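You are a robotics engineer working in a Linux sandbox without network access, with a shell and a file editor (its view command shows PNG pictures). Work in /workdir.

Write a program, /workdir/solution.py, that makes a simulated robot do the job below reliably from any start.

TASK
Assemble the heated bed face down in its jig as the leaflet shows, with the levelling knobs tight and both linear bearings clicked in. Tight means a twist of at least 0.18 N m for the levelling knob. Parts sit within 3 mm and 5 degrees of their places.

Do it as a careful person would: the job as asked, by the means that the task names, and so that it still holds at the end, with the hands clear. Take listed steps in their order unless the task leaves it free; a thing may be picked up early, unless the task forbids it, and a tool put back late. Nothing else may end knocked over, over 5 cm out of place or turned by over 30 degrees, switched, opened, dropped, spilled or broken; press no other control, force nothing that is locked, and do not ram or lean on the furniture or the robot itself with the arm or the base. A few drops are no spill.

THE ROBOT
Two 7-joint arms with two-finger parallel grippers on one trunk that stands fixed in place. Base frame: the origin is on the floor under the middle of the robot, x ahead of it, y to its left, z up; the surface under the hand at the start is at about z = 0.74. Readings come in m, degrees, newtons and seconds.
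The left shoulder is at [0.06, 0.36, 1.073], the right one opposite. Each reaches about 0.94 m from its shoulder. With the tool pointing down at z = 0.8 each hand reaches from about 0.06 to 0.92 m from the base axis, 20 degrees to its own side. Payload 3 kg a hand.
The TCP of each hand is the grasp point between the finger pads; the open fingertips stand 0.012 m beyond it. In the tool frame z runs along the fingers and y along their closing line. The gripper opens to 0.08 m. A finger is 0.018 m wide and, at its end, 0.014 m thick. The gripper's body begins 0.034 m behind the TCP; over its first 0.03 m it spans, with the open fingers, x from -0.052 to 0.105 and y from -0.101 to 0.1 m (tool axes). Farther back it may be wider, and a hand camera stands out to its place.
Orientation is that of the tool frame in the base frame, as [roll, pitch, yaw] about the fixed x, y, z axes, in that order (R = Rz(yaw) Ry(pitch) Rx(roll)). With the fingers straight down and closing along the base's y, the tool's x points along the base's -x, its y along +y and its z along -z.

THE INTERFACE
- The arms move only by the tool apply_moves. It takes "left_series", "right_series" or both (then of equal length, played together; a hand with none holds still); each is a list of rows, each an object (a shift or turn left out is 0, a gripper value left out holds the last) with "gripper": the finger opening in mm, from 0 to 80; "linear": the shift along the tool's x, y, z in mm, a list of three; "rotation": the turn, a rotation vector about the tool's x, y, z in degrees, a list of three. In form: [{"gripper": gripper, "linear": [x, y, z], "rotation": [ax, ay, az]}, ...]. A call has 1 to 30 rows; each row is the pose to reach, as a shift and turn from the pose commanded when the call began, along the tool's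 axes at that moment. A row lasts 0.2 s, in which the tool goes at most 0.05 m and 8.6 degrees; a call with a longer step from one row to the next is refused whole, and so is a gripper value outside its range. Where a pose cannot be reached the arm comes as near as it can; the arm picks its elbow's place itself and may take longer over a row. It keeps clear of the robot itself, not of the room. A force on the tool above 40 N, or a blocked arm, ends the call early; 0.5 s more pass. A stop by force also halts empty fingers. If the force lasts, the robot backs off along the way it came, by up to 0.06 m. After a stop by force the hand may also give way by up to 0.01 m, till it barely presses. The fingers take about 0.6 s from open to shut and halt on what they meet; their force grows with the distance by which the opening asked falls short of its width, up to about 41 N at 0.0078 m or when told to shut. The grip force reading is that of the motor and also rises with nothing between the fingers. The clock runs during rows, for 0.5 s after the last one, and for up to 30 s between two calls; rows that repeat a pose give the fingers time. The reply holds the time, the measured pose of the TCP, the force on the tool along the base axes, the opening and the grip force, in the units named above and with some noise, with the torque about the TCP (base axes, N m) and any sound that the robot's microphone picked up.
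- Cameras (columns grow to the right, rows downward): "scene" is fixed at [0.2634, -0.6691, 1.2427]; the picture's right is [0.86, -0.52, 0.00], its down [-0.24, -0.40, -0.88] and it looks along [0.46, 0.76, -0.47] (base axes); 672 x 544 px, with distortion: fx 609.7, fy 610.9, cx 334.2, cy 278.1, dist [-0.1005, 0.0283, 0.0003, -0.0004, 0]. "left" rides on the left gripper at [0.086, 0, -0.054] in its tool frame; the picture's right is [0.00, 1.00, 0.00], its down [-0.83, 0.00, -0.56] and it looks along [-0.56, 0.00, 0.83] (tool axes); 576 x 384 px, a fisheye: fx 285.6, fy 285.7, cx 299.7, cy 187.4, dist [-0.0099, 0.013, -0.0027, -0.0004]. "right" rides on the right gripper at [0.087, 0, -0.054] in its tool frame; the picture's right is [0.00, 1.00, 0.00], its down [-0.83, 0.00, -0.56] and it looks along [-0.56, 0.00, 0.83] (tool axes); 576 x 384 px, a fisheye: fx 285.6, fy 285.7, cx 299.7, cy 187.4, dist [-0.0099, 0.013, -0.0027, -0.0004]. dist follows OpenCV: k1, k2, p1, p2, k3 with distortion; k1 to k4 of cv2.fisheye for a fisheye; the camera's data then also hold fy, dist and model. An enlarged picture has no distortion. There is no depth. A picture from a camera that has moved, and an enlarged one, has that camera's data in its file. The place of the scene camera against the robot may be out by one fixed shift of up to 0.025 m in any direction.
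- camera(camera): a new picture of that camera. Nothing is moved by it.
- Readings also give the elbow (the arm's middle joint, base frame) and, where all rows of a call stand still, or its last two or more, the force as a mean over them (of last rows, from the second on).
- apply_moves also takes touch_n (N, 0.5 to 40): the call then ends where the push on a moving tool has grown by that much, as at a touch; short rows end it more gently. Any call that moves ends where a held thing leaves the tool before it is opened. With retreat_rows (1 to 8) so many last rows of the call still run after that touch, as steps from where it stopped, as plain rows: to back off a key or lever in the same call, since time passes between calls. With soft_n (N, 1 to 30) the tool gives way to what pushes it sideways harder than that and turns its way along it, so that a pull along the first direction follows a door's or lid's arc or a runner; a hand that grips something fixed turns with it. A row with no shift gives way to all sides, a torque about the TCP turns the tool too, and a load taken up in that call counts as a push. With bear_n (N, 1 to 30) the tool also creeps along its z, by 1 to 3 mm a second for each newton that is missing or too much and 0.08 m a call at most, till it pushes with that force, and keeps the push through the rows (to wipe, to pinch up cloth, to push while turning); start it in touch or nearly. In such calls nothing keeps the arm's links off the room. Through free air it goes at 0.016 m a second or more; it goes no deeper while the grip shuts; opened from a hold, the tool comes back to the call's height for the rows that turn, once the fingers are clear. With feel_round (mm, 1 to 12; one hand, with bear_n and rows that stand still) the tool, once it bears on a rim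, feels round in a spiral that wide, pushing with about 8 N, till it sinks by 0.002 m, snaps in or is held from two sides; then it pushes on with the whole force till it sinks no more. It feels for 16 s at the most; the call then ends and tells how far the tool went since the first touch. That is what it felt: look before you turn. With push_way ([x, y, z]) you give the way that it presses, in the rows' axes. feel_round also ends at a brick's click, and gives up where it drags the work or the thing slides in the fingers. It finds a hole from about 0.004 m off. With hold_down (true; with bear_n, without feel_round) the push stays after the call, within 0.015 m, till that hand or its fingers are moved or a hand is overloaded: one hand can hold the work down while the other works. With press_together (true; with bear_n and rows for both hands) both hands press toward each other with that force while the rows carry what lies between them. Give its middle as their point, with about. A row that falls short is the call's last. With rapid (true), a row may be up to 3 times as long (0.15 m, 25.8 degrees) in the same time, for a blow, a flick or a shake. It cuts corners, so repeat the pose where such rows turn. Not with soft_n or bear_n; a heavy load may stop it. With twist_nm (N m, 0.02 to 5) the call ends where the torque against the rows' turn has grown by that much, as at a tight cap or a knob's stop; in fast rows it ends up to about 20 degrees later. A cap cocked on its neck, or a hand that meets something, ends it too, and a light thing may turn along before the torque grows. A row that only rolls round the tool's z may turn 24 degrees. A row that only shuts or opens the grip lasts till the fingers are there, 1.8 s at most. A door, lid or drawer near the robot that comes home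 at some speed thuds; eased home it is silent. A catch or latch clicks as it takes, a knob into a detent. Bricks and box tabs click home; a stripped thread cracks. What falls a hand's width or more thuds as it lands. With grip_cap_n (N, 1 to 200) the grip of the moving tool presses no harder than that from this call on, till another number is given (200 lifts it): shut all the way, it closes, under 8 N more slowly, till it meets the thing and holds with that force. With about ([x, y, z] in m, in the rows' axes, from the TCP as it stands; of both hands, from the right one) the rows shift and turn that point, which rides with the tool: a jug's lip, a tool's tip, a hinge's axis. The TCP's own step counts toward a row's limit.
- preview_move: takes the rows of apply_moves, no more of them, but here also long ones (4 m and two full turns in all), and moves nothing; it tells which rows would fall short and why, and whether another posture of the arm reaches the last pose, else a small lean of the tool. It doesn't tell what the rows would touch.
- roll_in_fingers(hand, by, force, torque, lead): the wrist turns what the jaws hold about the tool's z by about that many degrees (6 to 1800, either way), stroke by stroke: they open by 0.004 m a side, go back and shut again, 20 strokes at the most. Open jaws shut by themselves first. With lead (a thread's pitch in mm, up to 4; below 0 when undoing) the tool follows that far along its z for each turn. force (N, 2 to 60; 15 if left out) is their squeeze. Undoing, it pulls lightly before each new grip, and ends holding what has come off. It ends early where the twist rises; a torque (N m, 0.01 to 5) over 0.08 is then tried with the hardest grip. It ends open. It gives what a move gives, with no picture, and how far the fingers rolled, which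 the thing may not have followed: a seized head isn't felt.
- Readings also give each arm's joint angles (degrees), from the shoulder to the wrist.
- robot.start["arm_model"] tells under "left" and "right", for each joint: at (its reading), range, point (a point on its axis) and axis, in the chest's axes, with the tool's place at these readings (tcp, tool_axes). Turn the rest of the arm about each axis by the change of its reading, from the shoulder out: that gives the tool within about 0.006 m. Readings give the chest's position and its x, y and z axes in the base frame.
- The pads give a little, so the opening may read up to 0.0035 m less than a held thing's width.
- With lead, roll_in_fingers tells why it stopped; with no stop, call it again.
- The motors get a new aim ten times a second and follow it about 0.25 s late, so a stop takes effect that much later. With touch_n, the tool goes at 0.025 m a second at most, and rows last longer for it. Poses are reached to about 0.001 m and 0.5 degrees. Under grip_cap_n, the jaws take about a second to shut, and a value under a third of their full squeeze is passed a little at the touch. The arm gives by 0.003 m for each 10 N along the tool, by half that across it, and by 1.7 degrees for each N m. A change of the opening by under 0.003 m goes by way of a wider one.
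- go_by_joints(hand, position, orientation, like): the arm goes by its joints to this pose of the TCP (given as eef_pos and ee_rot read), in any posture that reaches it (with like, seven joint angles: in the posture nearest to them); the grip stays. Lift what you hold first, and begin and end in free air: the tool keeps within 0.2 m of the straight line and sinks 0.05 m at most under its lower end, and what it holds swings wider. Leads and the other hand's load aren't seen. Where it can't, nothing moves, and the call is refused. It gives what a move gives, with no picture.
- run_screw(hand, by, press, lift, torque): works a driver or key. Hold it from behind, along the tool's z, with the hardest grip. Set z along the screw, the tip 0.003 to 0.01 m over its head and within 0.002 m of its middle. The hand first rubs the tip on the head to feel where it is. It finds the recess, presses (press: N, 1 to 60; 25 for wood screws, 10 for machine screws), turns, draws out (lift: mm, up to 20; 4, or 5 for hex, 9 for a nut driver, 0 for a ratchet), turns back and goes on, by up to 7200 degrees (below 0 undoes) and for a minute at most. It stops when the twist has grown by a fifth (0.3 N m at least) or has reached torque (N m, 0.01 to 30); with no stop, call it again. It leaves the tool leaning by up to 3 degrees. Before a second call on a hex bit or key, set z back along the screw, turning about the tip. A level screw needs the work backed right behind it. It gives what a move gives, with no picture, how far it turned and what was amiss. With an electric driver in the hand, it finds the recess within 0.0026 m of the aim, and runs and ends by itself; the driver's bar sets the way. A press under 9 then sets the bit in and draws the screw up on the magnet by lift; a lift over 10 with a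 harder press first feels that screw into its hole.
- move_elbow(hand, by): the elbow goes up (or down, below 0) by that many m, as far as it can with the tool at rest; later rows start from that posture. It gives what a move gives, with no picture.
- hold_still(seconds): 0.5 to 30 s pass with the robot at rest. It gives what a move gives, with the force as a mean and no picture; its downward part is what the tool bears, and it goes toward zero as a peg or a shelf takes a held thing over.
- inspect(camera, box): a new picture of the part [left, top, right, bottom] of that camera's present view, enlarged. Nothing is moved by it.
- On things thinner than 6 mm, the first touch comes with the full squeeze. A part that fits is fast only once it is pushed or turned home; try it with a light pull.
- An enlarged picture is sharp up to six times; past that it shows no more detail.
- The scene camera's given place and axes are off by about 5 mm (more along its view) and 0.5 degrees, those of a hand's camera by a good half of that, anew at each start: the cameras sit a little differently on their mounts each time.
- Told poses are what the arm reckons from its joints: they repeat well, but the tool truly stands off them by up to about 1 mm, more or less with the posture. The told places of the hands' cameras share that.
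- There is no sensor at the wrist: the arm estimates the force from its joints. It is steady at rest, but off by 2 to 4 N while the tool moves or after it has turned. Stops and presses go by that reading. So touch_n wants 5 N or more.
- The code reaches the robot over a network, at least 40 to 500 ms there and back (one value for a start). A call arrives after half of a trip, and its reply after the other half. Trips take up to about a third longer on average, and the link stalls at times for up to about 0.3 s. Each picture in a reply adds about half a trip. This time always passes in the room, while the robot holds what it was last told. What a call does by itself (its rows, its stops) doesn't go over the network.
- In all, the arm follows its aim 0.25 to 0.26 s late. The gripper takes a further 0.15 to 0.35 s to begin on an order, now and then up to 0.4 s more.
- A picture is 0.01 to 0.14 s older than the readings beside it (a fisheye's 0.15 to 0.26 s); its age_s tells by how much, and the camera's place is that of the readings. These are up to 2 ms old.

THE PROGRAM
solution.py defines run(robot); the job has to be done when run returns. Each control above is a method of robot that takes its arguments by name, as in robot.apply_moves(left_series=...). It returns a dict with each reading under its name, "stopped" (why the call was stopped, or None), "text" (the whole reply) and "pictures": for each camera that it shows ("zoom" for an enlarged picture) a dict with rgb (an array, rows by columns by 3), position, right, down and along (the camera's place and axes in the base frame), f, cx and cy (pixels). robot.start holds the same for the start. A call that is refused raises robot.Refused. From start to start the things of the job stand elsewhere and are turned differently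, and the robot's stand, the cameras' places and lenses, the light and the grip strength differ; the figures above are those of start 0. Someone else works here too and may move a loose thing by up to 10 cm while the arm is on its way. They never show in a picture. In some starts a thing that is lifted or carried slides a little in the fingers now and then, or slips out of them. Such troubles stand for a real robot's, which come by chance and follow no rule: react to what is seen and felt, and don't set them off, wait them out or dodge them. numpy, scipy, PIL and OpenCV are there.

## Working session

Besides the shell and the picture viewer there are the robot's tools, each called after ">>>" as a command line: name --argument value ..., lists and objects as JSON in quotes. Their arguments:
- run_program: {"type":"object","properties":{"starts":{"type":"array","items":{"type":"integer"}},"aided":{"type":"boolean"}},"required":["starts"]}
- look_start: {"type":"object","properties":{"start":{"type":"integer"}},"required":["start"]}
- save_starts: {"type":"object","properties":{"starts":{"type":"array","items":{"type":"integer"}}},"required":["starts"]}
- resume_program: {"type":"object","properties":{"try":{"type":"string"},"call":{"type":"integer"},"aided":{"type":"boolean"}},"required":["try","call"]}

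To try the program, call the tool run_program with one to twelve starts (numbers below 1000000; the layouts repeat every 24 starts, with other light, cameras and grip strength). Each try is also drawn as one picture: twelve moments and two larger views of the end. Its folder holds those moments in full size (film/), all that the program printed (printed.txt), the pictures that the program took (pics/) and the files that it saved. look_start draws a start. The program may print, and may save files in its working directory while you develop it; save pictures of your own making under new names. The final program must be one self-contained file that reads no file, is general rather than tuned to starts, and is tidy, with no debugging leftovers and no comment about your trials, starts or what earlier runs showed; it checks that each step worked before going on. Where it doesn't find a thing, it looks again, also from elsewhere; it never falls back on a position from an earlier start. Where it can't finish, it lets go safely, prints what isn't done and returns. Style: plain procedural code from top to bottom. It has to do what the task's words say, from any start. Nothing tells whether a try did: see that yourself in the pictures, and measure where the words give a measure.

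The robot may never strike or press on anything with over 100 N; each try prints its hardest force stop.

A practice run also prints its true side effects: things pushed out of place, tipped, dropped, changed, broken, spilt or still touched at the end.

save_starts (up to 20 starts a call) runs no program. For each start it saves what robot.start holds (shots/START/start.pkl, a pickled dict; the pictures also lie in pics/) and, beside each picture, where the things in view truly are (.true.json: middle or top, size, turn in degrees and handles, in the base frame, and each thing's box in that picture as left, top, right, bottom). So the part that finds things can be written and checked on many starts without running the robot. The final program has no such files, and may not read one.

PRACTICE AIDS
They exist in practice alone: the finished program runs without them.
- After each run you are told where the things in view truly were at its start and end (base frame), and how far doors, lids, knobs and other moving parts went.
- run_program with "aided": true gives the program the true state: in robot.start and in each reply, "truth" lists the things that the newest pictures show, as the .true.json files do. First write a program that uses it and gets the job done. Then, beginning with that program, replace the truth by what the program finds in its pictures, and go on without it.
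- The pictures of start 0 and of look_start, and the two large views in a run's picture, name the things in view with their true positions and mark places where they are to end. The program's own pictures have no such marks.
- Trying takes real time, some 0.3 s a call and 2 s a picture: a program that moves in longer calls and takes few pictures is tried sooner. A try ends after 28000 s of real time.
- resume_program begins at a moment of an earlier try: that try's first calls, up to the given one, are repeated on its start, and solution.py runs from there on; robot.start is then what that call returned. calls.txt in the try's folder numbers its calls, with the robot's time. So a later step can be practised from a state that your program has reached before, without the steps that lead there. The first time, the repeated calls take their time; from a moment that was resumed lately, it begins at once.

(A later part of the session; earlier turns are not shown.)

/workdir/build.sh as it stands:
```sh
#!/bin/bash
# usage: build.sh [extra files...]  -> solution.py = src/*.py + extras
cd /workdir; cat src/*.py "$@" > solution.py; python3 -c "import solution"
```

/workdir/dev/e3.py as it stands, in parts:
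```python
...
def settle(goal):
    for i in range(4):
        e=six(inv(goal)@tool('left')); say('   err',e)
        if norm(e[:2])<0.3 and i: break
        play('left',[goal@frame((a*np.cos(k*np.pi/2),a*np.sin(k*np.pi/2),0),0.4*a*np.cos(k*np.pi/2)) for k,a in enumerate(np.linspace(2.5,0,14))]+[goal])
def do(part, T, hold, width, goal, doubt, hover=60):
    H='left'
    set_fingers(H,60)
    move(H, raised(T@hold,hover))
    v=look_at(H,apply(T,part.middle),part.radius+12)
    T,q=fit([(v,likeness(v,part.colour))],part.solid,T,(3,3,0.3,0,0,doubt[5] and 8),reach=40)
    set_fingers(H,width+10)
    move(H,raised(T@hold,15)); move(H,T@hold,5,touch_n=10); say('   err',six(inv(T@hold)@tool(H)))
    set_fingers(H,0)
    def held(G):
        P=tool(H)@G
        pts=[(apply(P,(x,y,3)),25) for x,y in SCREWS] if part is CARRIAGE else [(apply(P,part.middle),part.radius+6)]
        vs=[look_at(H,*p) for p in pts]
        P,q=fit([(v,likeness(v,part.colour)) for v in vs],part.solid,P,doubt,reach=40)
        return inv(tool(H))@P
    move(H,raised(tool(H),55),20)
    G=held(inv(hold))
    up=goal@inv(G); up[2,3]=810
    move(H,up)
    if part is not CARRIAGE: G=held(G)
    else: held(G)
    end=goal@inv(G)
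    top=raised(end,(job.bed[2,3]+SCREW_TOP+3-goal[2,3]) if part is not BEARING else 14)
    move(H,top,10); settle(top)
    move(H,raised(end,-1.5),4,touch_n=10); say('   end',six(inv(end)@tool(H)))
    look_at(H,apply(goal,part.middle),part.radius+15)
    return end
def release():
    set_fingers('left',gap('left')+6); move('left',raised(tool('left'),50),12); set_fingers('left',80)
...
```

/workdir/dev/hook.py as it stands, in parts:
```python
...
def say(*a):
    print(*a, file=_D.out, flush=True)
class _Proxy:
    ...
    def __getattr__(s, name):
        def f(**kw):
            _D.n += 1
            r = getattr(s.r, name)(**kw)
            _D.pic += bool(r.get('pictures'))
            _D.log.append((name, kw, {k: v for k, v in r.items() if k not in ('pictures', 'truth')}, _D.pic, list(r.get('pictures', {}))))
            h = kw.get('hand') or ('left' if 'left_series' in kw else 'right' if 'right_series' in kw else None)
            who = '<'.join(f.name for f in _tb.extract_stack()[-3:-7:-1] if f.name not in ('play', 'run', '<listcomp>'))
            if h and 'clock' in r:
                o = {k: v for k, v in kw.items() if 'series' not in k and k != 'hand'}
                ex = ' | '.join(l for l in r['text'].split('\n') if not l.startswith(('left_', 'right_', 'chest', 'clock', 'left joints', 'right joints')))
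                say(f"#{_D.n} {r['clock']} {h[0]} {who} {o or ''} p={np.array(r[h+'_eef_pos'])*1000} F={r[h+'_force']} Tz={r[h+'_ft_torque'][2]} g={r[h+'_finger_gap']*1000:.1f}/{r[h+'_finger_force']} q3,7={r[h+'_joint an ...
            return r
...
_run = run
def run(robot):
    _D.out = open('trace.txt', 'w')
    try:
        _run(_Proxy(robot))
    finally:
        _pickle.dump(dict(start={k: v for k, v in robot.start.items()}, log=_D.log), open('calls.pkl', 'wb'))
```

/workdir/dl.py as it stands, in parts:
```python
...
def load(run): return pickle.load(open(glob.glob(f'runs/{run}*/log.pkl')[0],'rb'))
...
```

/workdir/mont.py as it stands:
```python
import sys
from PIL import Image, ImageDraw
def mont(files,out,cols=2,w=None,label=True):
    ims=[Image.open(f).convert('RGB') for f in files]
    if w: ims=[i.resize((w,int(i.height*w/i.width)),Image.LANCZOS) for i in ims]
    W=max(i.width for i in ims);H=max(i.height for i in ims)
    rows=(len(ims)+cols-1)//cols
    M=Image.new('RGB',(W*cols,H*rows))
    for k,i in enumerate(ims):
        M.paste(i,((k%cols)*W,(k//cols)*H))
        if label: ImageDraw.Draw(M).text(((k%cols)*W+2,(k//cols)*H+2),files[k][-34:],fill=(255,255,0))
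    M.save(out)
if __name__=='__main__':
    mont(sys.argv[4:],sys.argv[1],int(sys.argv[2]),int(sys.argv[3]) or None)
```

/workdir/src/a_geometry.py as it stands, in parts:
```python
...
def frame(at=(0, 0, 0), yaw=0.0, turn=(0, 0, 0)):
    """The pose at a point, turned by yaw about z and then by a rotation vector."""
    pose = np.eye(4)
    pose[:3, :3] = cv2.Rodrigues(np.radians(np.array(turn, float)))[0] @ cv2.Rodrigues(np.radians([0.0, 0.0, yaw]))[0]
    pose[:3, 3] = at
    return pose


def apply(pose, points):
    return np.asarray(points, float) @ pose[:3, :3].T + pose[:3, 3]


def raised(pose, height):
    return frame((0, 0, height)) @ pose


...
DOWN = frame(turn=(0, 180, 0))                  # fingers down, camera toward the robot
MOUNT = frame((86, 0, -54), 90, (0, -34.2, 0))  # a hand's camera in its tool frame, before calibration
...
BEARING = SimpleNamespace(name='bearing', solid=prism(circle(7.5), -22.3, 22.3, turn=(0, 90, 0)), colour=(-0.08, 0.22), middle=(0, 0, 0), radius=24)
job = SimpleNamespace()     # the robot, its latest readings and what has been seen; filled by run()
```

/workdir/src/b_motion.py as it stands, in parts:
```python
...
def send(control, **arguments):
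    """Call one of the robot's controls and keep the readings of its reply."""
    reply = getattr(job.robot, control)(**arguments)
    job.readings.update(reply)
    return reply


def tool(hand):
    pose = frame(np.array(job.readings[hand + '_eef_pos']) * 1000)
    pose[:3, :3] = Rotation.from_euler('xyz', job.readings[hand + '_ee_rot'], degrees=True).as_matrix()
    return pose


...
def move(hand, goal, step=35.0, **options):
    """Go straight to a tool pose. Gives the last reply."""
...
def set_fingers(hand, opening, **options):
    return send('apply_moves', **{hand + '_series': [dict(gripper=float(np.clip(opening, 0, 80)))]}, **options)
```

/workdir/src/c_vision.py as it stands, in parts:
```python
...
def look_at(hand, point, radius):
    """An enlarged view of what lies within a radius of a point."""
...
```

```bash
cd /workdir && cut -c1-260 runs/006_start0/trace.txt | sed 's/ q3,7=[^ ]*//' 
```

```text
  fit1 pic2 calibrate at=[ 523.88  172.24 1048.93] d=[ 1.23 -3.56 -1.43  0.   -0.   -0.  ] q=0.66
  fit2 pic4 calibrate at=[ 471.3  -213.73 1079.7 ] d=[ 4.6  -0.93  0.8   0.    0.   -0.  ] q=0.58
False False
#5 4.7 r move  p=[ 419.7 -480.2  999.5] F=[0.1, 1.4, 0.8] Tz=-0.09 g=79.9/0.1 
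#6 6.0 l move<see_bed  p=[ 525.2  175.6 1047.5] F=[-0.7, -0.4, 2.0] Tz=0.01 g=79.9/0.1 
#7 9.8 l move<see_bed  p=[704.5 140.1 889.9] F=[-0.3, -1.5, -4.1] Tz=0.06 g=79.9/0.1 
  fit3 pic8 see_bed at=[704.47 139.59 739.87] d=[-0.53 -0.41 -0.13 -0.   -0.    0.15] q=1.00
#12 12.8 l set_fingers<do  p=[704.4 140.  889.9] F=[-0.1, -1.3, -4.5] Tz=0.07 g=60.1/0.1 
#13 18.0 l move<do  p=[587.3 -10.8 817.7] F=[-1.1, -2.3, -5.0] Tz=0.02 g=60.1/0.1 
  fit4 pic9 do at=[618.26   0.11 740.11] d=[-0.04  0.72  0.11  0.   -0.    0.16] q=0.88
#15 19.7 l set_fingers<do  p=[587.2 -10.8 817.6] F=[-0.7, -1.9, -5.0] Tz=0.03 g=24.1/0.0 
#16 21.3 l move<do  p=[586.9 -10.8 771.3] F=[-0.6, -2.3, -5.6] Tz=-0.03 g=24.1/0.0 
#17 23.2 l move<do {'touch_n': 10} p=[587.2 -10.9 757.4] F=[-0.3, 0.3, -0.3] Tz=-0.07 g=24.1/0.1 
   err [ 0.23  0.18 -0.52 -0.08 -0.    0.16]
#18 24.4 l set_fingers<do  p=[587.2 -10.8 757.5] F=[-0.3, 0.3, -0.5] Tz=-0.09 g=13.2/40.7 
#19 26.1 l move<do  p=[587.5 -10.2 812.3] F=[0.1, 1.4, 0.7] Tz=-0.02 g=13.2/41.5 
  fit5 pic10 held at=[618.87   0.06 794.94] d=[-0.04 -0.4  -0.51 -2.62 -0.2   0.23] q=0.77
#21 32.1 l move<do  p=[729.8  67.9 810.5] F=[-0.9, -0.1, 2.7] Tz=-0.02 g=13.2/40.9 
#22 35.3 l move<do  p=[787.9 100.2 809.7] F=[1.2, 1.2, 4.2] Tz=0.03 g=13.2/41.2 
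  fit6 pic11 held at=[775.21  70.27 791.64] d=[-0.    0.31 -0.02  1.84 -0.11 -0.11] q=0.90
#24 37.3 l move<do  p=[787.4  99.1 797.8] F=[0.1, 3.5, 4.6] Tz=0.04 g=13.2/41.2 
   err [ 0.56 -0.55 -0.31 -0.04  0.08 -0.4 ]
#25 41.1 l settle<do  p=[788.9 100.  797.7] F=[-0.7, 2.8, 3.8] Tz=-0.07 g=13.2/41.4 
   err [-0.92  0.35 -0.03  0.01  0.08 -0.01]
#26 44.8 l settle<do  p=[787.2  99.7 797.7] F=[-1.0, 1.5, 4.2] Tz=-0.02 g=13.2/40.9 
   err [ 0.77  0.05 -0.23  0.03 -0.02  0.19]
#27 48.6 l settle<do  p=[788.2  99.1 798. ] F=[2.1, 2.0, 4.5] Tz=0.0 g=13.2/41.1 
   err [-0.26 -0.54 -0.42 -0.03 -0.02 -0.3 ]
#28 52.4 l settle<do  p=[788.4 100.2 797.1] F=[2.5, 3.3, 6.3] Tz=0.04 g=13.2/41.1 
#29 55.5 l move<do {'touch_n': 10} p=[788.2  99.7 760.8] F=[-2.0, -0.5, -2.1] Tz=-0.06 g=13.2/40.8 !! stopped in row 12 (left hand): the force on the tool changed by as much as was asked; the commanded pose now lies on the row's line, as far alo
   end [-0.23  0.05 -0.21  0.11 -0.02 -0.01]
#31 57.3 l set_fingers<release  p=[788.6  99.9 761.1] F=[0.1, -0.8, -2.2] Tz=0.04 g=19.1/0.0 
#32 59.4 l move<release  p=[788.4  99.6 810.4] F=[-0.8, -0.7, -2.5] Tz=-0.17 g=19.1/0.2 
#33 61.2 l set_fingers<release  p=[788.4  99.6 810.3] F=[-1.2, -0.9, -1.9] Tz=-0.17 g=79.5/0.0 
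#34 62.5 l move<see_bed  p=[788.4  99.6 810.3] F=[-1.0, -0.5, -2.2] Tz=-0.14 g=79.5/0.0 
#35 66.3 l move<see_bed  p=[704.3 139.9 890.4] F=[-0.4, -2.9, -7.1] Tz=-0.13 g=79.5/0.0 
  fit7 pic16 see_bed at=[704.14 138.76 740.1 ] d=[-0.33 -0.83  0.22 -0.   -0.   -0.01] q=0.95
#40 69.4 l set_fingers<do  p=[704.3 139.9 890.3] F=[-0.2, -3.7, -7.0] Tz=-0.14 g=59.7/0.0 
#41 71.7 l move<do  p=[688.7 -21.9 815.2] F=[-2.4, -1.5, -5.8] Tz=-0.09 g=59.7/0.1 
  fit8 pic17 do at=[688.24 -23.06 739.53] d=[ 0.24 -1.06 -0.47 -0.    0.   -0.  ] q=1.00
#43 73.5 l set_fingers<do  p=[688.1 -22.5 815.3] F=[-1.6, -2.1, -5.0] Tz=-0.09 g=25.7/0.1 
#44 75.0 l move<do  p=[688.3 -22.7 769.2] F=[-3.1, -2.4, -3.1] Tz=-0.11 g=25.7/0.1 
#45 76.8 l move<do {'touch_n': 10} p=[687.7 -23.3 754.6] F=[0.7, 0.0, -1.5] Tz=0.03 g=25.7/0.1 
   err [-0.24 -0.54 -0.07  0.   -0.4   0.2 ]
#46 78.1 l set_fingers<do  p=[687.8 -23.3 754.8] F=[1.1, 0.5, -1.7] Tz=0.02 g=15.2/40.8 
#47 79.9 l move<do  p=[688.2 -22.9 810.2] F=[-0.2, -0.9, -2.1] Tz=0.0 g=15.2/41.1 
  fit9 pic18 held at=[688.07 -23.46 795.59] d=[-0.06 -0.51  0.39 -0.98  0.04  0.  ] q=1.00
#49 82.3 l move<do  p=[774.2  68.8 809.6] F=[1.9, -1.4, -1.8] Tz=0.02 g=15.2/41.4 
  fit10 pic19 held at=[774.23  68.54 794.96] d=[ 0.01 -0.03 -0.02 -0.15 -0.14 -0.  ] q=1.00
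#51 84.3 l move<do  p=[774.1  68.7 794.8] F=[1.4, 0.1, -0.7] Tz=0.07 g=15.2/41.3 
   err [-0.49 -0.3  -0.08 -0.29 -0.03  0.05]
#52 88.1 l settle<do  p=[774.5  69.  794.6] F=[1.5, 0.2, -2.2] Tz=-0.03 g=15.2/40.5 
   err [-0.19  0.1   0.13  0.41 -0.23  0.05]
#53 91.2 l move<do {'touch_n': 10} p=[774.3  69.8 760. ] F=[0.9, 0.6, 2.0] Tz=0.16 g=15.2/40.8 
   end [ 0.6  -0.09  0.75  0.21  0.17  0.05]
#55 93.3 l set_fingers<release  p=[774.3  69.8 759.9] F=[0.5, -0.1, 0.9] Tz=0.17 g=21.1/0.0 
#56 95.5 l move<release  p=[774.3  69.4 809.3] F=[0.0, -0.1, 1.5] Tz=-0.01 g=21.1/0.1 
#57 97.4 l set_fingers<release  p=[774.3  69.4 809.3] F=[0.5, 0.2, 1.2] Tz=-0.04 g=79.9/0.1 
#58 98.8 l move<see_bed  p=[774.2  69.4 810.4] F=[0.3, 0.6, 0.2] Tz=0.02 g=79.9/0.0 
#59 100.8 l move<see_bed  p=[703.  139.  889.8] F=[0.2, -0.7, 0.9] Tz=-0.03 g=79.9/0.0 
  fit11 pic24 see_bed at=[704.17 139.19 740.25] d=[ 0.03  0.44  0.15 -0.    0.    0.27] q=0.89
#64 103.8 l set_fingers<do  p=[703.1 139.1 889.6] F=[0.0, -0.7, 0.5] Tz=-0.06 g=59.7/0.0 
#65 106.1 l move<do  p=[569.2 106.9 818. ] F=[0.3, 0.9, 1.4] Tz=0.03 g=59.7/0.1 
  fit12 pic25 do at=[569.39 106.61 739.66] d=[ 0.39 -0.39 -0.34 -0.    0.   -0.  ] q=1.00
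#67 108.0 l set_fingers<do  p=[569.2 106.9 818.1] F=[0.3, 0.6, 1.2] Tz=0.04 g=25.7/0.0 
#68 109.5 l move<do  p=[569.9 106.9 772.6] F=[-2.2, -1.7, 0.2] Tz=0.09 g=25.7/0.0 
#69 111.3 l move<do {'touch_n': 10} p=[569.1 106.  757.5] F=[2.0, 1.5, 1.1] Tz=-0.03 g=25.7/0.0 
   err [-0.61 -0.29  0.16  0.4  -0.3   0.2 ]
#70 112.6 l set_fingers<do  p=[569.1 106.  757.5] F=[1.8, 1.6, 0.5] Tz=-0.03 g=0.0/31.9 
#71 114.4 l move<do  p=[568.5 106.8 813.3] F=[1.2, 1.5, -1.4] Tz=-0.13 g=0.0/31.9 
  fit13 pic26 held at=[568.47 106.71 795.3 ] d=[ 0.  0.  0. -0. -0.  0.] q=0.00
#73 117.4 l move<do  p=[774.1 209.7 810.2] F=[0.3, 0.0, -0.9] Tz=0.02 g=0.0/31.8 
  fit14 pic27 held at=[774.04 209.76 792.2 ] d=[-0.  0.  0. -0.  0. -0.] q=0.00
#75 119.4 l move<do  p=[773.3 209.4 798.1] F=[4.0, 2.2, 0.3] Tz=-0.05 g=0.0/31.8 
   err [-0.3  -0.36  0.15 -0.3  -0.1  -0.18]
#76 123.2 l settle<do  p=[773.3 209.6 797.9] F=[1.9, 2.4, 0.4] Tz=-0.09 g=0.0/31.6 
   err [-0.1  -0.36  0.35  0.    0.2  -0.28]
#77 127.0 l settle<do  p=[774.1 209.5 798. ] F=[2.8, 3.1, -0.1] Tz=-0.14 g=0.0/31.8 
   err [-0.21  0.44  0.25  0.1  -0.4   0.32]
#78 130.7 l settle<do  p=[773.7 210.  798.6] F=[2.2, 1.1, 0.1] Tz=-0.14 g=0.0/31.9 
   err [ 0.3   0.04 -0.35  0.    0.1  -0.08]
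#79 134.4 l settle<do  p=[773.7 209.5 798.1] F=[0.6, 2.7, -0.8] Tz=-0.02 g=0.0/31.9 
#80 136.4 l move<do {'touch_n': 10} p=[773.5 209.6 789.2] F=[-0.3, -0.5, 0.3] Tz=0.03 g=0.0/31.4 !! stopped in row 6 (left hand): the force on the tool changed by as much as was asked; the commanded pose now lies on the row's line, as far along 
   end [ -0.1   -0.16 -27.95  -0.1    0.2   -0.18]
#82 138.1 l set_fingers<release  p=[773.5 209.6 789.1] F=[-0.5, 0.1, 0.2] Tz=0.07 g=5.9/0.1 
#83 140.3 l move<release  p=[773.8 209.6 838.3] F=[1.7, -0.7, -0.4] Tz=-0.13 g=5.9/0.1 
#84 142.3 l set_fingers<release  p=[773.9 209.6 838.4] F=[1.9, -0.4, 0.1] Tz=-0.13 g=79.5/0.0 
#85 143.6 l set_fingers<do  p=[773.9 209.6 838.4] F=[1.8, -0.6, -0.2] Tz=-0.13 g=59.4/0.0 
#86 146.2 l move<do  p=[758.3   0.9 818.6] F=[0.1, 0.1, -0.3] Tz=-0.02 g=59.4/0.0 
  fit15 pic29 do at=[759.46   0.57 739.79] d=[ 0.46 -0.43 -0.21 -0.    0.   -0.  ] q=1.00
#88 148.2 l set_fingers<do  p=[758.4   1.1 818.8] F=[-0.3, -1.1, 0.0] Tz=-0.02 g=25.4/0.0 
#89 149.8 l move<do  p=[758.8   0.7 772.8] F=[0.5, 0.8, 2.2] Tz=0.09 g=25.4/0.0 
#90 151.8 l move<do {'touch_n': 10} p=[760.3   0.4 757.8] F=[0.2, -2.3, -0.4] Tz=-0.04 g=25.4/0.0 
   err [-0.17  0.84 -0.01 -0.4  -0.2  -0.3 ]
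#91 153.3 l set_fingers<do  p=[760.4   0.5 757.6] F=[-0.2, -2.6, -0.7] Tz=-0.1 g=15.2/40.8 
#92 155.1 l move<do  p=[760.   -0.1 812.3] F=[3.2, -3.2, -1.6] Tz=-0.1 g=15.2/41.4 
  fit16 pic30 held at=[760.24   0.06 794.95] d=[ 0.21  0.34  0.65 -0.66 -0.94 -0.  ] q=1.00
#94 158.0 l move<do  p=[634.3 208.7 811.6] F=[3.1, -3.0, -2.0] Tz=-0.15 g=15.2/40.6 
  fit17 pic31 held at=[634.23 209.76 794.65] d=[-0.03  0.54  0.39 -0.42  0.   -0.  ] q=1.00
#96 160.0 l move<do  p=[633.9 207.6 797.2] F=[0.9, -1.3, 0.8] Tz=-0.06 g=15.2/40.5 
   err [ 0.13  0.13 -0.    0.07  0.22 -0.29]
#97 163.8 l settle<do  p=[633.8 207.6 797.2] F=[0.2, -2.1, -0.4] Tz=-0.19 g=15.2/40.7 
   err [ 0.13  0.03 -0.   -0.04  0.13  0.21]
#98 165.1 l move<do {'touch_n': 10} p=[634.1 207.7 793.4] F=[2.0, 0.4, -1.1] Tz=0.08 g=15.2/41.0 !! stopped in row 3 (left hand): the force on the tool changed by as much as was asked; the commanded pose now lies on the row's line, as far along
   end [  0.85  -0.22 -33.2   -0.05   0.23   0.31]
#100 167.2 l set_fingers<release  p=[633.5 206.8 793.4] F=[1.4, 1.6, -0.6] Tz=0.06 g=21.1/0.0 
#101 169.4 l move<release  p=[633.5 207.  843.8] F=[1.6, -0.5, -1.4] Tz=0.03 g=21.1/0.1 
#102 170.9 l set_fingers<release  p=[633.5 207.  843.6] F=[1.4, -0.8, -1.0] Tz=0.04 g=79.9/0.1 
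#103 172.3 l set_fingers<do  p=[633.5 207.  843.6] F=[1.7, -1.0, -1.0] Tz=0.04 g=60.1/0.0 
#104 175.6 l move<do  p=[ 667.  -141.8  817.8] F=[0.7, 1.5, -1.9] Tz=-0.05 g=60.1/0.0 
  fit18 pic33 do at=[ 666.18 -142.88  739.6 ] d=[ 0.18 -0.88 -0.4  -0.    0.   -0.  ] q=1.00
#106 177.5 l set_fingers<do  p=[ 667.2 -141.5  818. ] F=[0.3, 1.5, -2.4] Tz=-0.03 g=26.1/0.0 
#107 179.0 l move<do  p=[ 666.4 -143.   772.9] F=[0.1, 0.5, -0.4] Tz=0.02 g=26.1/0.0 
#108 181.0 l move<do {'touch_n': 10} p=[ 666.2 -142.2  757.1] F=[-1.5, 1.4, 3.1] Tz=0.16 g=26.1/0.3 
   err [ 0.68  0.02  0.5  -0.   -0.2  -0.1 ]
#109 182.3 l set_fingers<do  p=[ 666.1 -142.6  757.4] F=[0.1, 0.5, 0.8] Tz=0.09 g=15.2/40.7 
#110 184.1 l move<do  p=[ 666.1 -142.8  812.4] F=[-1.1, 0.1, -0.8] Tz=0.01 g=15.2/40.7 
  fit19 pic34 held at=[ 666.12 -142.92  795.35] d=[-0.07 -0.21  0.95 -1.33 -0.14  0.  ] q=1.00
#112 187.1 l move<do  p=[635.1  69.1 809.6] F=[-0.1, 0.2, -0.4] Tz=0.07 g=15.2/41.5 
  fit20 pic35 held at=[634.88  69.2  792.53] d=[-0.01 -0.05 -0.02 -0.38  0.04  0.  ] q=1.00
#114 189.1 l move<do  p=[634.5  68.  797.9] F=[-0.5, 0.1, 0.6] Tz=0.04 g=15.2/41.6 
   err [-0.4  -0.3  -0.59  0.19 -0.11  0.12]
#115 192.8 l settle<do  p=[635.6  68.1 796.9] F=[0.7, 1.5, 1.0] Tz=0.02 g=15.2/41.0 
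   err [-0.34  0.8   0.41 -0.39  0.09 -0.28]
#116 196.6 l settle<do  p=[634.   68.9 797.4] F=[0.1, -0.8, -0.4] Tz=0.01 g=15.2/41.2 
   err [ 0.48 -0.79 -0.06 -0.01 -0.01  0.22]
#117 200.4 l settle<do  p=[634.9  67.9 797.4] F=[-0.8, 1.4, 0.0] Tz=0.1 g=15.2/41.3 
   err [-0.52  0.1  -0.1  -0.01 -0.01  0.12]
#118 204.2 l settle<do  p=[634.9  68.4 797.2] F=[-0.6, 0.2, -0.7] Tz=0.17 g=15.2/40.8 
#119 205.7 l move<do {'touch_n': 10} p=[635.1  68.4 792.4] F=[0.1, -0.2, -0.6] Tz=0.0 g=15.2/41.6 !! stopped in row 4 (left hand): the force on the tool changed by as much as was asked; the commanded pose now lies on the row's line, as far alon
   end [  0.93   0.25 -32.07   0.    -0.01  -0.08]
#121 207.2 l set_fingers<release  p=[635.2  68.4 792.4] F=[-0.5, 0.3, -0.5] Tz=-0.01 g=21.1/0.1 
#122 209.4 l move<release  p=[635.3  68.5 842.2] F=[2.4, -0.8, 0.0] Tz=-0.24 g=21.1/0.1 
#123 210.9 l set_fingers<release  p=[635.3  68.5 842.1] F=[1.5, 0.0, -0.9] Tz=-0.24 g=79.9/0.1 
#124 212.3 l move<see_bed  p=[635.3  68.5 842.1] F=[1.1, -0.2, -0.5] Tz=-0.24 g=79.9/0.0 
#125 214.2 l move<see_bed  p=[704.  139.6 890.2] F=[0.4, -0.7, 1.1] Tz=-0.25 g=79.9/0.1 
  fit21 pic40 see_bed at=[704.02 139.14 739.96] d=[-0.16 -0.05 -0.29 -0.    0.   -0.02] q=0.95
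#130 217.2 l set_fingers<do  p=[704.  139.6 890.3] F=[0.7, 0.1, 0.7] Tz=-0.23 g=60.1/0.1 
#131 220.3 l move<do  p=[772.1 482.4 907.6] F=[-0.2, 0.1, 0.8] Tz=-0.09 g=60.1/0.0 
  fit22 pic41 do at=[772.97 481.42 740.16] d=[ 0.27 -0.51  0.16 -0.   -0.    0.33] q=1.00
#133 222.1 l set_fingers<do  p=[772.3 482.  907.8] F=[0.5, -0.6, 1.3] Tz=-0.09 g=24.1/0.1 
#134 224.1 l move<do  p=[772.3 481.8 772. ] F=[-0.1, -1.4, 0.8] Tz=-0.13 g=24.1/0.0 
#135 225.8 l move<do {'touch_n': 10} p=[773.2 481.5 757.1] F=[1.2, 4.6, 1.9] Tz=0.01 g=24.1/0.0 
   err [-0.16  0.18  0.06 -0.2  -0.    0.33]
#136 227.0 l set_fingers<do  p=[773.2 481.4 757.3] F=[0.8, 4.7, 1.1] Tz=0.01 g=13.9/40.9 
#137 228.8 l move<do  p=[773.1 481.5 811.9] F=[0.5, 1.4, -1.4] Tz=-0.03 g=13.9/40.8 
  fit23 pic45 held at=[772.4  481.81 794.63] d=[-0.76 -0.14 -0.27 -0.16 -0.31  0.23] q=0.93
#142 233.8 l move<do  p=[704.8 137.9 809.9] F=[-1.3, 3.6, -2.7] Tz=0.0 g=13.9/41.4 
  fit24 pic49 held at=[704.75 138.89 792.74] d=[-0.12  0.07  0.11  0.02  0.02  0.01] q=0.97
#147 237.0 l move<do  p=[704.6 138.6 797.2] F=[-0.2, 1.2, -2.0] Tz=0.09 g=13.9/40.8 
   err [0.31 0.49 0.04 0.05 0.09 0.17]
#148 240.8 l settle<do  p=[704.  138.5 797.1] F=[0.0, 2.1, -1.8] Tz=0.03 g=13.9/40.5 
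   err [ 0.22 -0.11  0.13  0.06 -0.01 -0.13]
#149 243.1 l move<do {'touch_n': 10} p=[704.6 138.4 778.1] F=[1.4, 1.1, 3.0] Tz=0.15 g=13.9/40.7 
   end [ 0.11  0.49  0.14 -0.04 -0.21 -0.03]
#151 244.9 l set_fingers<release  p=[703.8 138.3 776.5] F=[1.6, -1.9, -1.6] Tz=-0.08 g=19.8/0.1 
#152 247.1 l move<release  p=[703.9 138.  826.8] F=[0.9, -1.7, -2.4] Tz=-0.04 g=19.8/0.0 
#153 248.8 l set_fingers<release  p=[703.9 137.9 826.7] F=[0.7, -1.7, -2.2] Tz=-0.02 g=79.5/0.1 
#154 250.2 l move<see_bed  p=[703.9 137.9 826.7] F=[0.6, -1.5, -2.0] Tz=-0.02 g=79.5/0.0 
#155 251.7 l move<see_bed  p=[704.  139.4 890.5] F=[-0.5, 0.0, -1.2] Tz=-0.03 g=79.5/0.0 
  fit25 pic54 see_bed at=[704.25 139.19 739.63] d=[ 0.24  0.05 -0.34 -0.   -0.   -0.07] q=0.71
#160 254.7 l set_fingers<do  p=[704.  139.2 890.5] F=[-0.4, -0.1, -1.1] Tz=-0.03 g=59.7/0.1 
#161 257.3 l move<do  p=[547.5 260.9 814. ] F=[2.1, 1.2, -0.8] Tz=-0.1 g=59.7/0.0 
  fit26 pic55 do at=[548.22 260.23 740.05] d=[ 0.8   0.06  0.05  0.   -0.    0.69] q=1.00
#163 258.9 l set_fingers<do  p=[547.6 260.8 813.9] F=[2.2, 1.2, -0.7] Tz=-0.1 g=49.5/0.1 
#164 260.4 l move<do  p=[548.7 260.5 769.1] F=[0.0, -1.4, 1.3] Tz=0.06 g=49.5/0.0 
#165 262.3 l move<do {'touch_n': 10} p=[548.  259.6 754.4] F=[1.5, 1.1, -1.4] Tz=0.0 g=49.5/0.1 
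   err [-0.57 -0.36 -0.35 -0.2  -0.    0.29]
#166 264.2 l set_fingers<do  p=[548.  259.7 754.4] F=[1.2, 0.7, -1.4] Tz=0.01 g=38.6/41.3 
#167 265.9 l move<do  p=[548.5 260.3 809.3] F=[2.1, 1.8, -3.6] Tz=-0.2 g=38.6/40.9 
  fit27 pic56 held at=[548.28 260.78 795.06] d=[-0.52 -0.16 -0.24 -0.81  0.44  0.41] q=1.00
#169 268.1 l move<do  p=[633.7 207.7 809.2] F=[1.7, 0.7, -1.6] Tz=-0.08 g=38.6/40.6 
  fit28 pic57 held at=[633.69 207.86 794.81] d=[ 0.21  0.05 -0.14  0.34 -0.86  0.09] q=0.96
#171 270.1 l move<do  p=[634.1 209.  794.8] F=[0.7, 1.6, -1.2] Tz=-0.07 g=38.6/40.7 
   err [ 0.65  0.27 -0.78 -0.23  0.08  0.14]
#172 273.9 l settle<do  p=[633.6 208.5 793.2] F=[2.2, -0.3, -2.8] Tz=-0.04 g=38.6/40.6 
   err [ 0.13 -0.24  0.81 -0.13  0.08  0.24]
#173 275.7 l move<do {'touch_n': 10} p=[634.2 208.6 782.9] F=[1.3, 1.2, 2.1] Tz=0.01 g=38.6/40.8 !! stopped in row 6 (left hand): the force on the tool changed by as much as was asked; the commanded pose now lies on the row's line, as far along
   end [ 0.28  0.41 -4.88 -0.13  0.08 -0.36]
```

View /workdir/runs/006_start0/film.png

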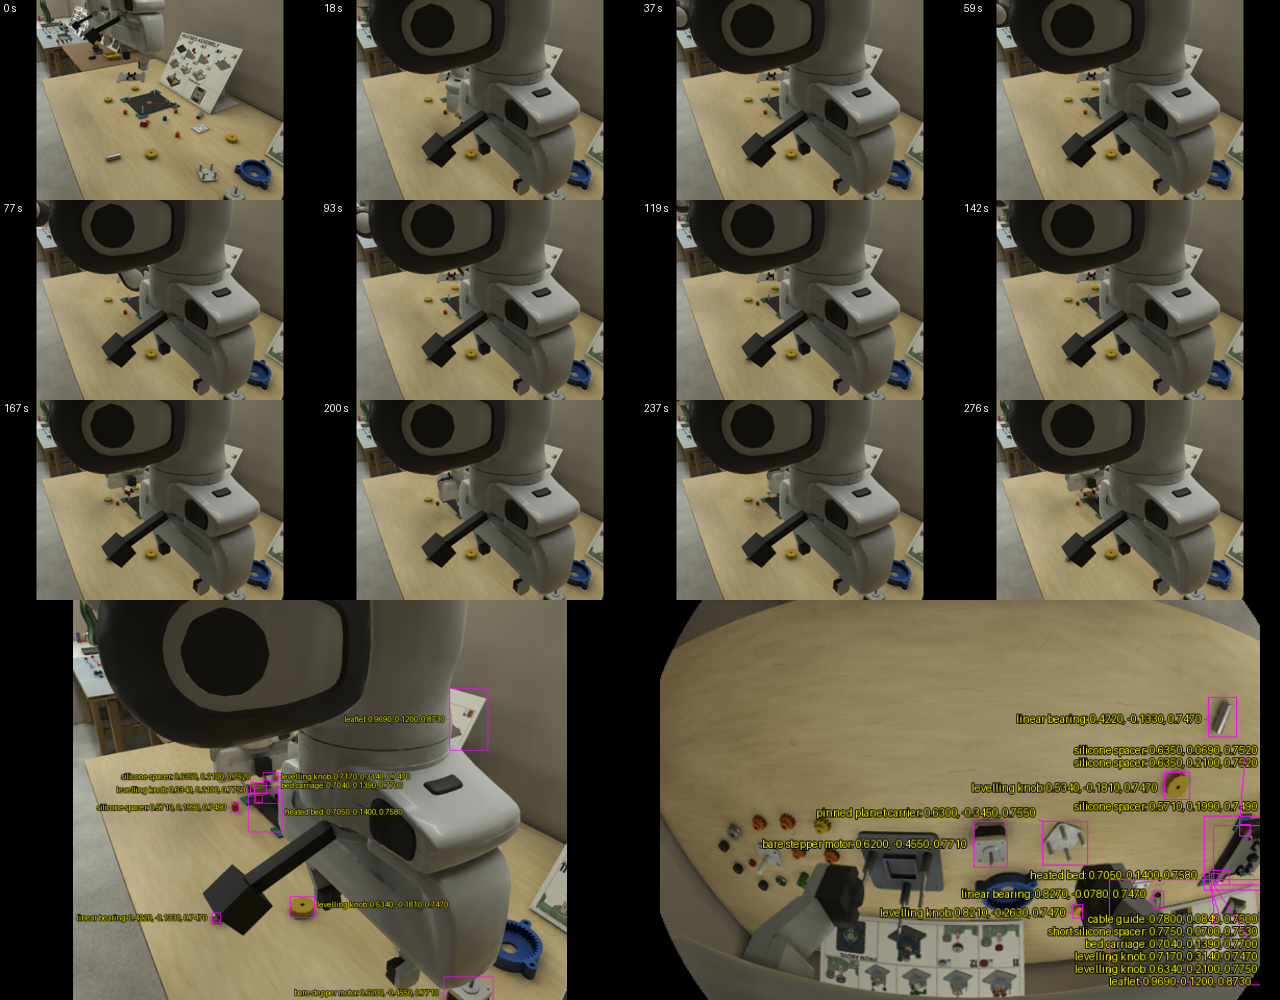

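```bash
cd /workdir
python3 - <<'E'
s=open('/workdir/dev/e3.py').read()
s=s[:s.index('def run(robot)')]
s+='''
def run(robot):
    job.robot=robot; job.readings=dict(robot.start); send('hold_still',seconds=0.5)
    job.lens={'left':send('camera',camera='left')['pictures']['left']}
    job.wood={'left':np.float32(WOOD)}
    job.mount={'left':frame((-1.23,3.56,1.43))@MOUNT}
    job.bed=frame((704.25,139.19,739.9),0.3)
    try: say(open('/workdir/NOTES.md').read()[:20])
    except Exception as e: say(e)
    for i in range(4):
        r=send('roll_in_fingers',hand='left',by=1800,force=25,torque=0.25,lead=0.8)
        look_at('left',tool('left')[:3,3],40)
        if 'twist' in r['text'] or 'torque' in str(r['stopped']): break
    say(r['text'], list(r))
    move('left',raised(tool('left'),50),12); set_fingers('left',80)
    move('left',frame((500,-50,850),-90)@DOWN)
    end=do(BEARING,frame((422,-133,747.5),171),frame((0,0,5.5),180)@DOWN,15,job.bed@frame((0,0,21),-90)@frame((0,36,13)),(3,.3,1,0,4,1))
    for k in (12,20,28):
        r=send('apply_moves',left_series=[{}]*8,bear_n=k)
        say(list(r))
        look_at('left',tool('left')[:3,3],40)
        if 'click' in r['text']: break
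    release()
    look_at('left',apply(job.bed,(36,0,30)),40)
'''
import pickle,numpy as np
st=pickle.load(open('/workdir/runs/006_start0/calls.pkl','rb'))['start']
w=np.median(st['pictures']['left']['rgb'][20:200,100:480].reshape(-1,3),0)
s=s.replace('WOOD',str(w.tolist())).replace("settle(top)","0")
open('/workdir/dev/e4.py','w').write(s)
E
./build.sh dev/e4.py dev/hook.py; tail -3 runs/006_start0/calls.txt | cut -c1-200; cd runs/006_start0; ls; python3 ../../mont.py /workdir/tmp/m.png 4 400 fit004* fit005* fit006* fit009* fit016* fit017* fit022* fit026* fit027* ; ls pics | tail -30 | grep png | tr '\n' ' '
```

```text
172 273.9 s apply_moves
173 275.7 s apply_moves
174 276.0 s inspect
calls.pkl
calls.txt
film
film.png
fit001_calibrate.jpg
fit002_calibrate.jpg
fit003_see_bed.jpg
fit004_do.jpg
fit005_held.jpg
fit006_held.jpg
fit007_see_bed.jpg
fit008_do.jpg
fit009_held.jpg
fit010_held.jpg
fit011_see_bed.jpg
fit012_do.jpg
fit013_held.jpg
fit014_held.jpg
fit015_do.jpg
fit016_held.jpg
fit017_held.jpg
fit018_do.jpg
fit019_held.jpg
fit020_held.jpg
fit021_see_bed.jpg
fit022_do.jpg
fit023_held.jpg
fit024_held.jpg
fit025_see_bed.jpg
fit026_do.jpg
fit027_held.jpg
fit028_held.jpg
pics
printed.txt
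solution.py
trace.txt
170_zoom.png 171_zoom.png 173_zoom.png 174_zoom.png 175_zoom.png 176_zoom.png 181_zoom.png 188_zoom.png 189_zoom.png 190_zoom.png 191_zoom.png 194_zoom.png 201_zoom.png 203_zoom.png 207_zoom.png 
```

>>> resume_program --try "runs/006_start0" --call 173

```text
start 0: the program ran to its end; ended at 495 s after 35 calls; force stops 0; side effects: none; picture: runs/007_start0/film.png
truly, at the start (base frame, m): cable guide middle [0.605, -0.006, 0.747], turned 43.0 degrees; short silicone spacer middle [0.688, -0.022, 0.747], turned -110.0 degrees; silicone spacer middle [0.569, 0.107, 0.749], turned -81.0 degrees; silicone spacer middle [0.759, 0.001, 0.749], turned 66.0 degrees; silicone spacer middle [0.666, -0.142, 0.749], turned 145.0 degrees; bed carriage middle [0.773, 0.482, 0.749], turned 150.0 degrees; linear bearing middle [0.827, -0.078, 0.747], turned -152.0 degrees; linear bearing middle [0.422, -0.133, 0.747], turned 171.0 degrees; levelling knob middle [0.717, 0.314, 0.747], turned -54.0 degrees; levelling knob middle [0.821, -0.263, 0.747], turned -138.0 degrees; levelling knob middle [0.534, -0.181, 0.747], turned -20.0 degrees; levelling knob middle [0.548, 0.261, 0.747], turned -138.0 degrees; heated bed middle [0.705, 0.14, 0.758], turned -90.0 degrees; pinned planet carrier middle [0.63, -0.345, 0.755], turned -70.0 degrees; bare stepper motor middle [0.62, -0.455, 0.771], turned -86.0 degrees
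truly, at the end (base frame, m): cable guide middle [0.781, 0.085, 0.75], turned -89.0 degrees; short silicone spacer middle [0.775, 0.071, 0.753], turned -108.0 degrees; silicone spacer middle [0.571, 0.199, 0.749], turned -97.0 degrees; silicone spacer middle [0.635, 0.211, 0.752], turned 76.0 degrees; silicone spacer middle [0.636, 0.07, 0.752], turned 153.0 degrees; bed carriage middle [0.705, 0.14, 0.77], turned 90.0 degrees; linear bearing middle [0.827, -0.078, 0.747], turned -152.0 degrees; linear bearing middle [0.742, 0.134, 0.776], turned -89.0 degrees; levelling knob middle [0.717, 0.314, 0.747], turned -54.0 degrees; levelling knob middle [0.821, -0.263, 0.747], turned -138.0 degrees; levelling knob middle [0.534, -0.181, 0.747], turned -20.0 degrees; levelling knob middle [0.635, 0.21, 0.77], turned 158.0 degrees; heated bed middle [0.705, 0.14, 0.758], turned -90.0 degrees; leaflet middle [0.969, 0.12, 0.873], turned -90.0 degrees; bare stepper motor middle [0.62, -0.455, 0.771], turned -86.0 degrees; pinned planet carrier middle [0.63, -0.345, 0.755], turned -70.0 degrees
```

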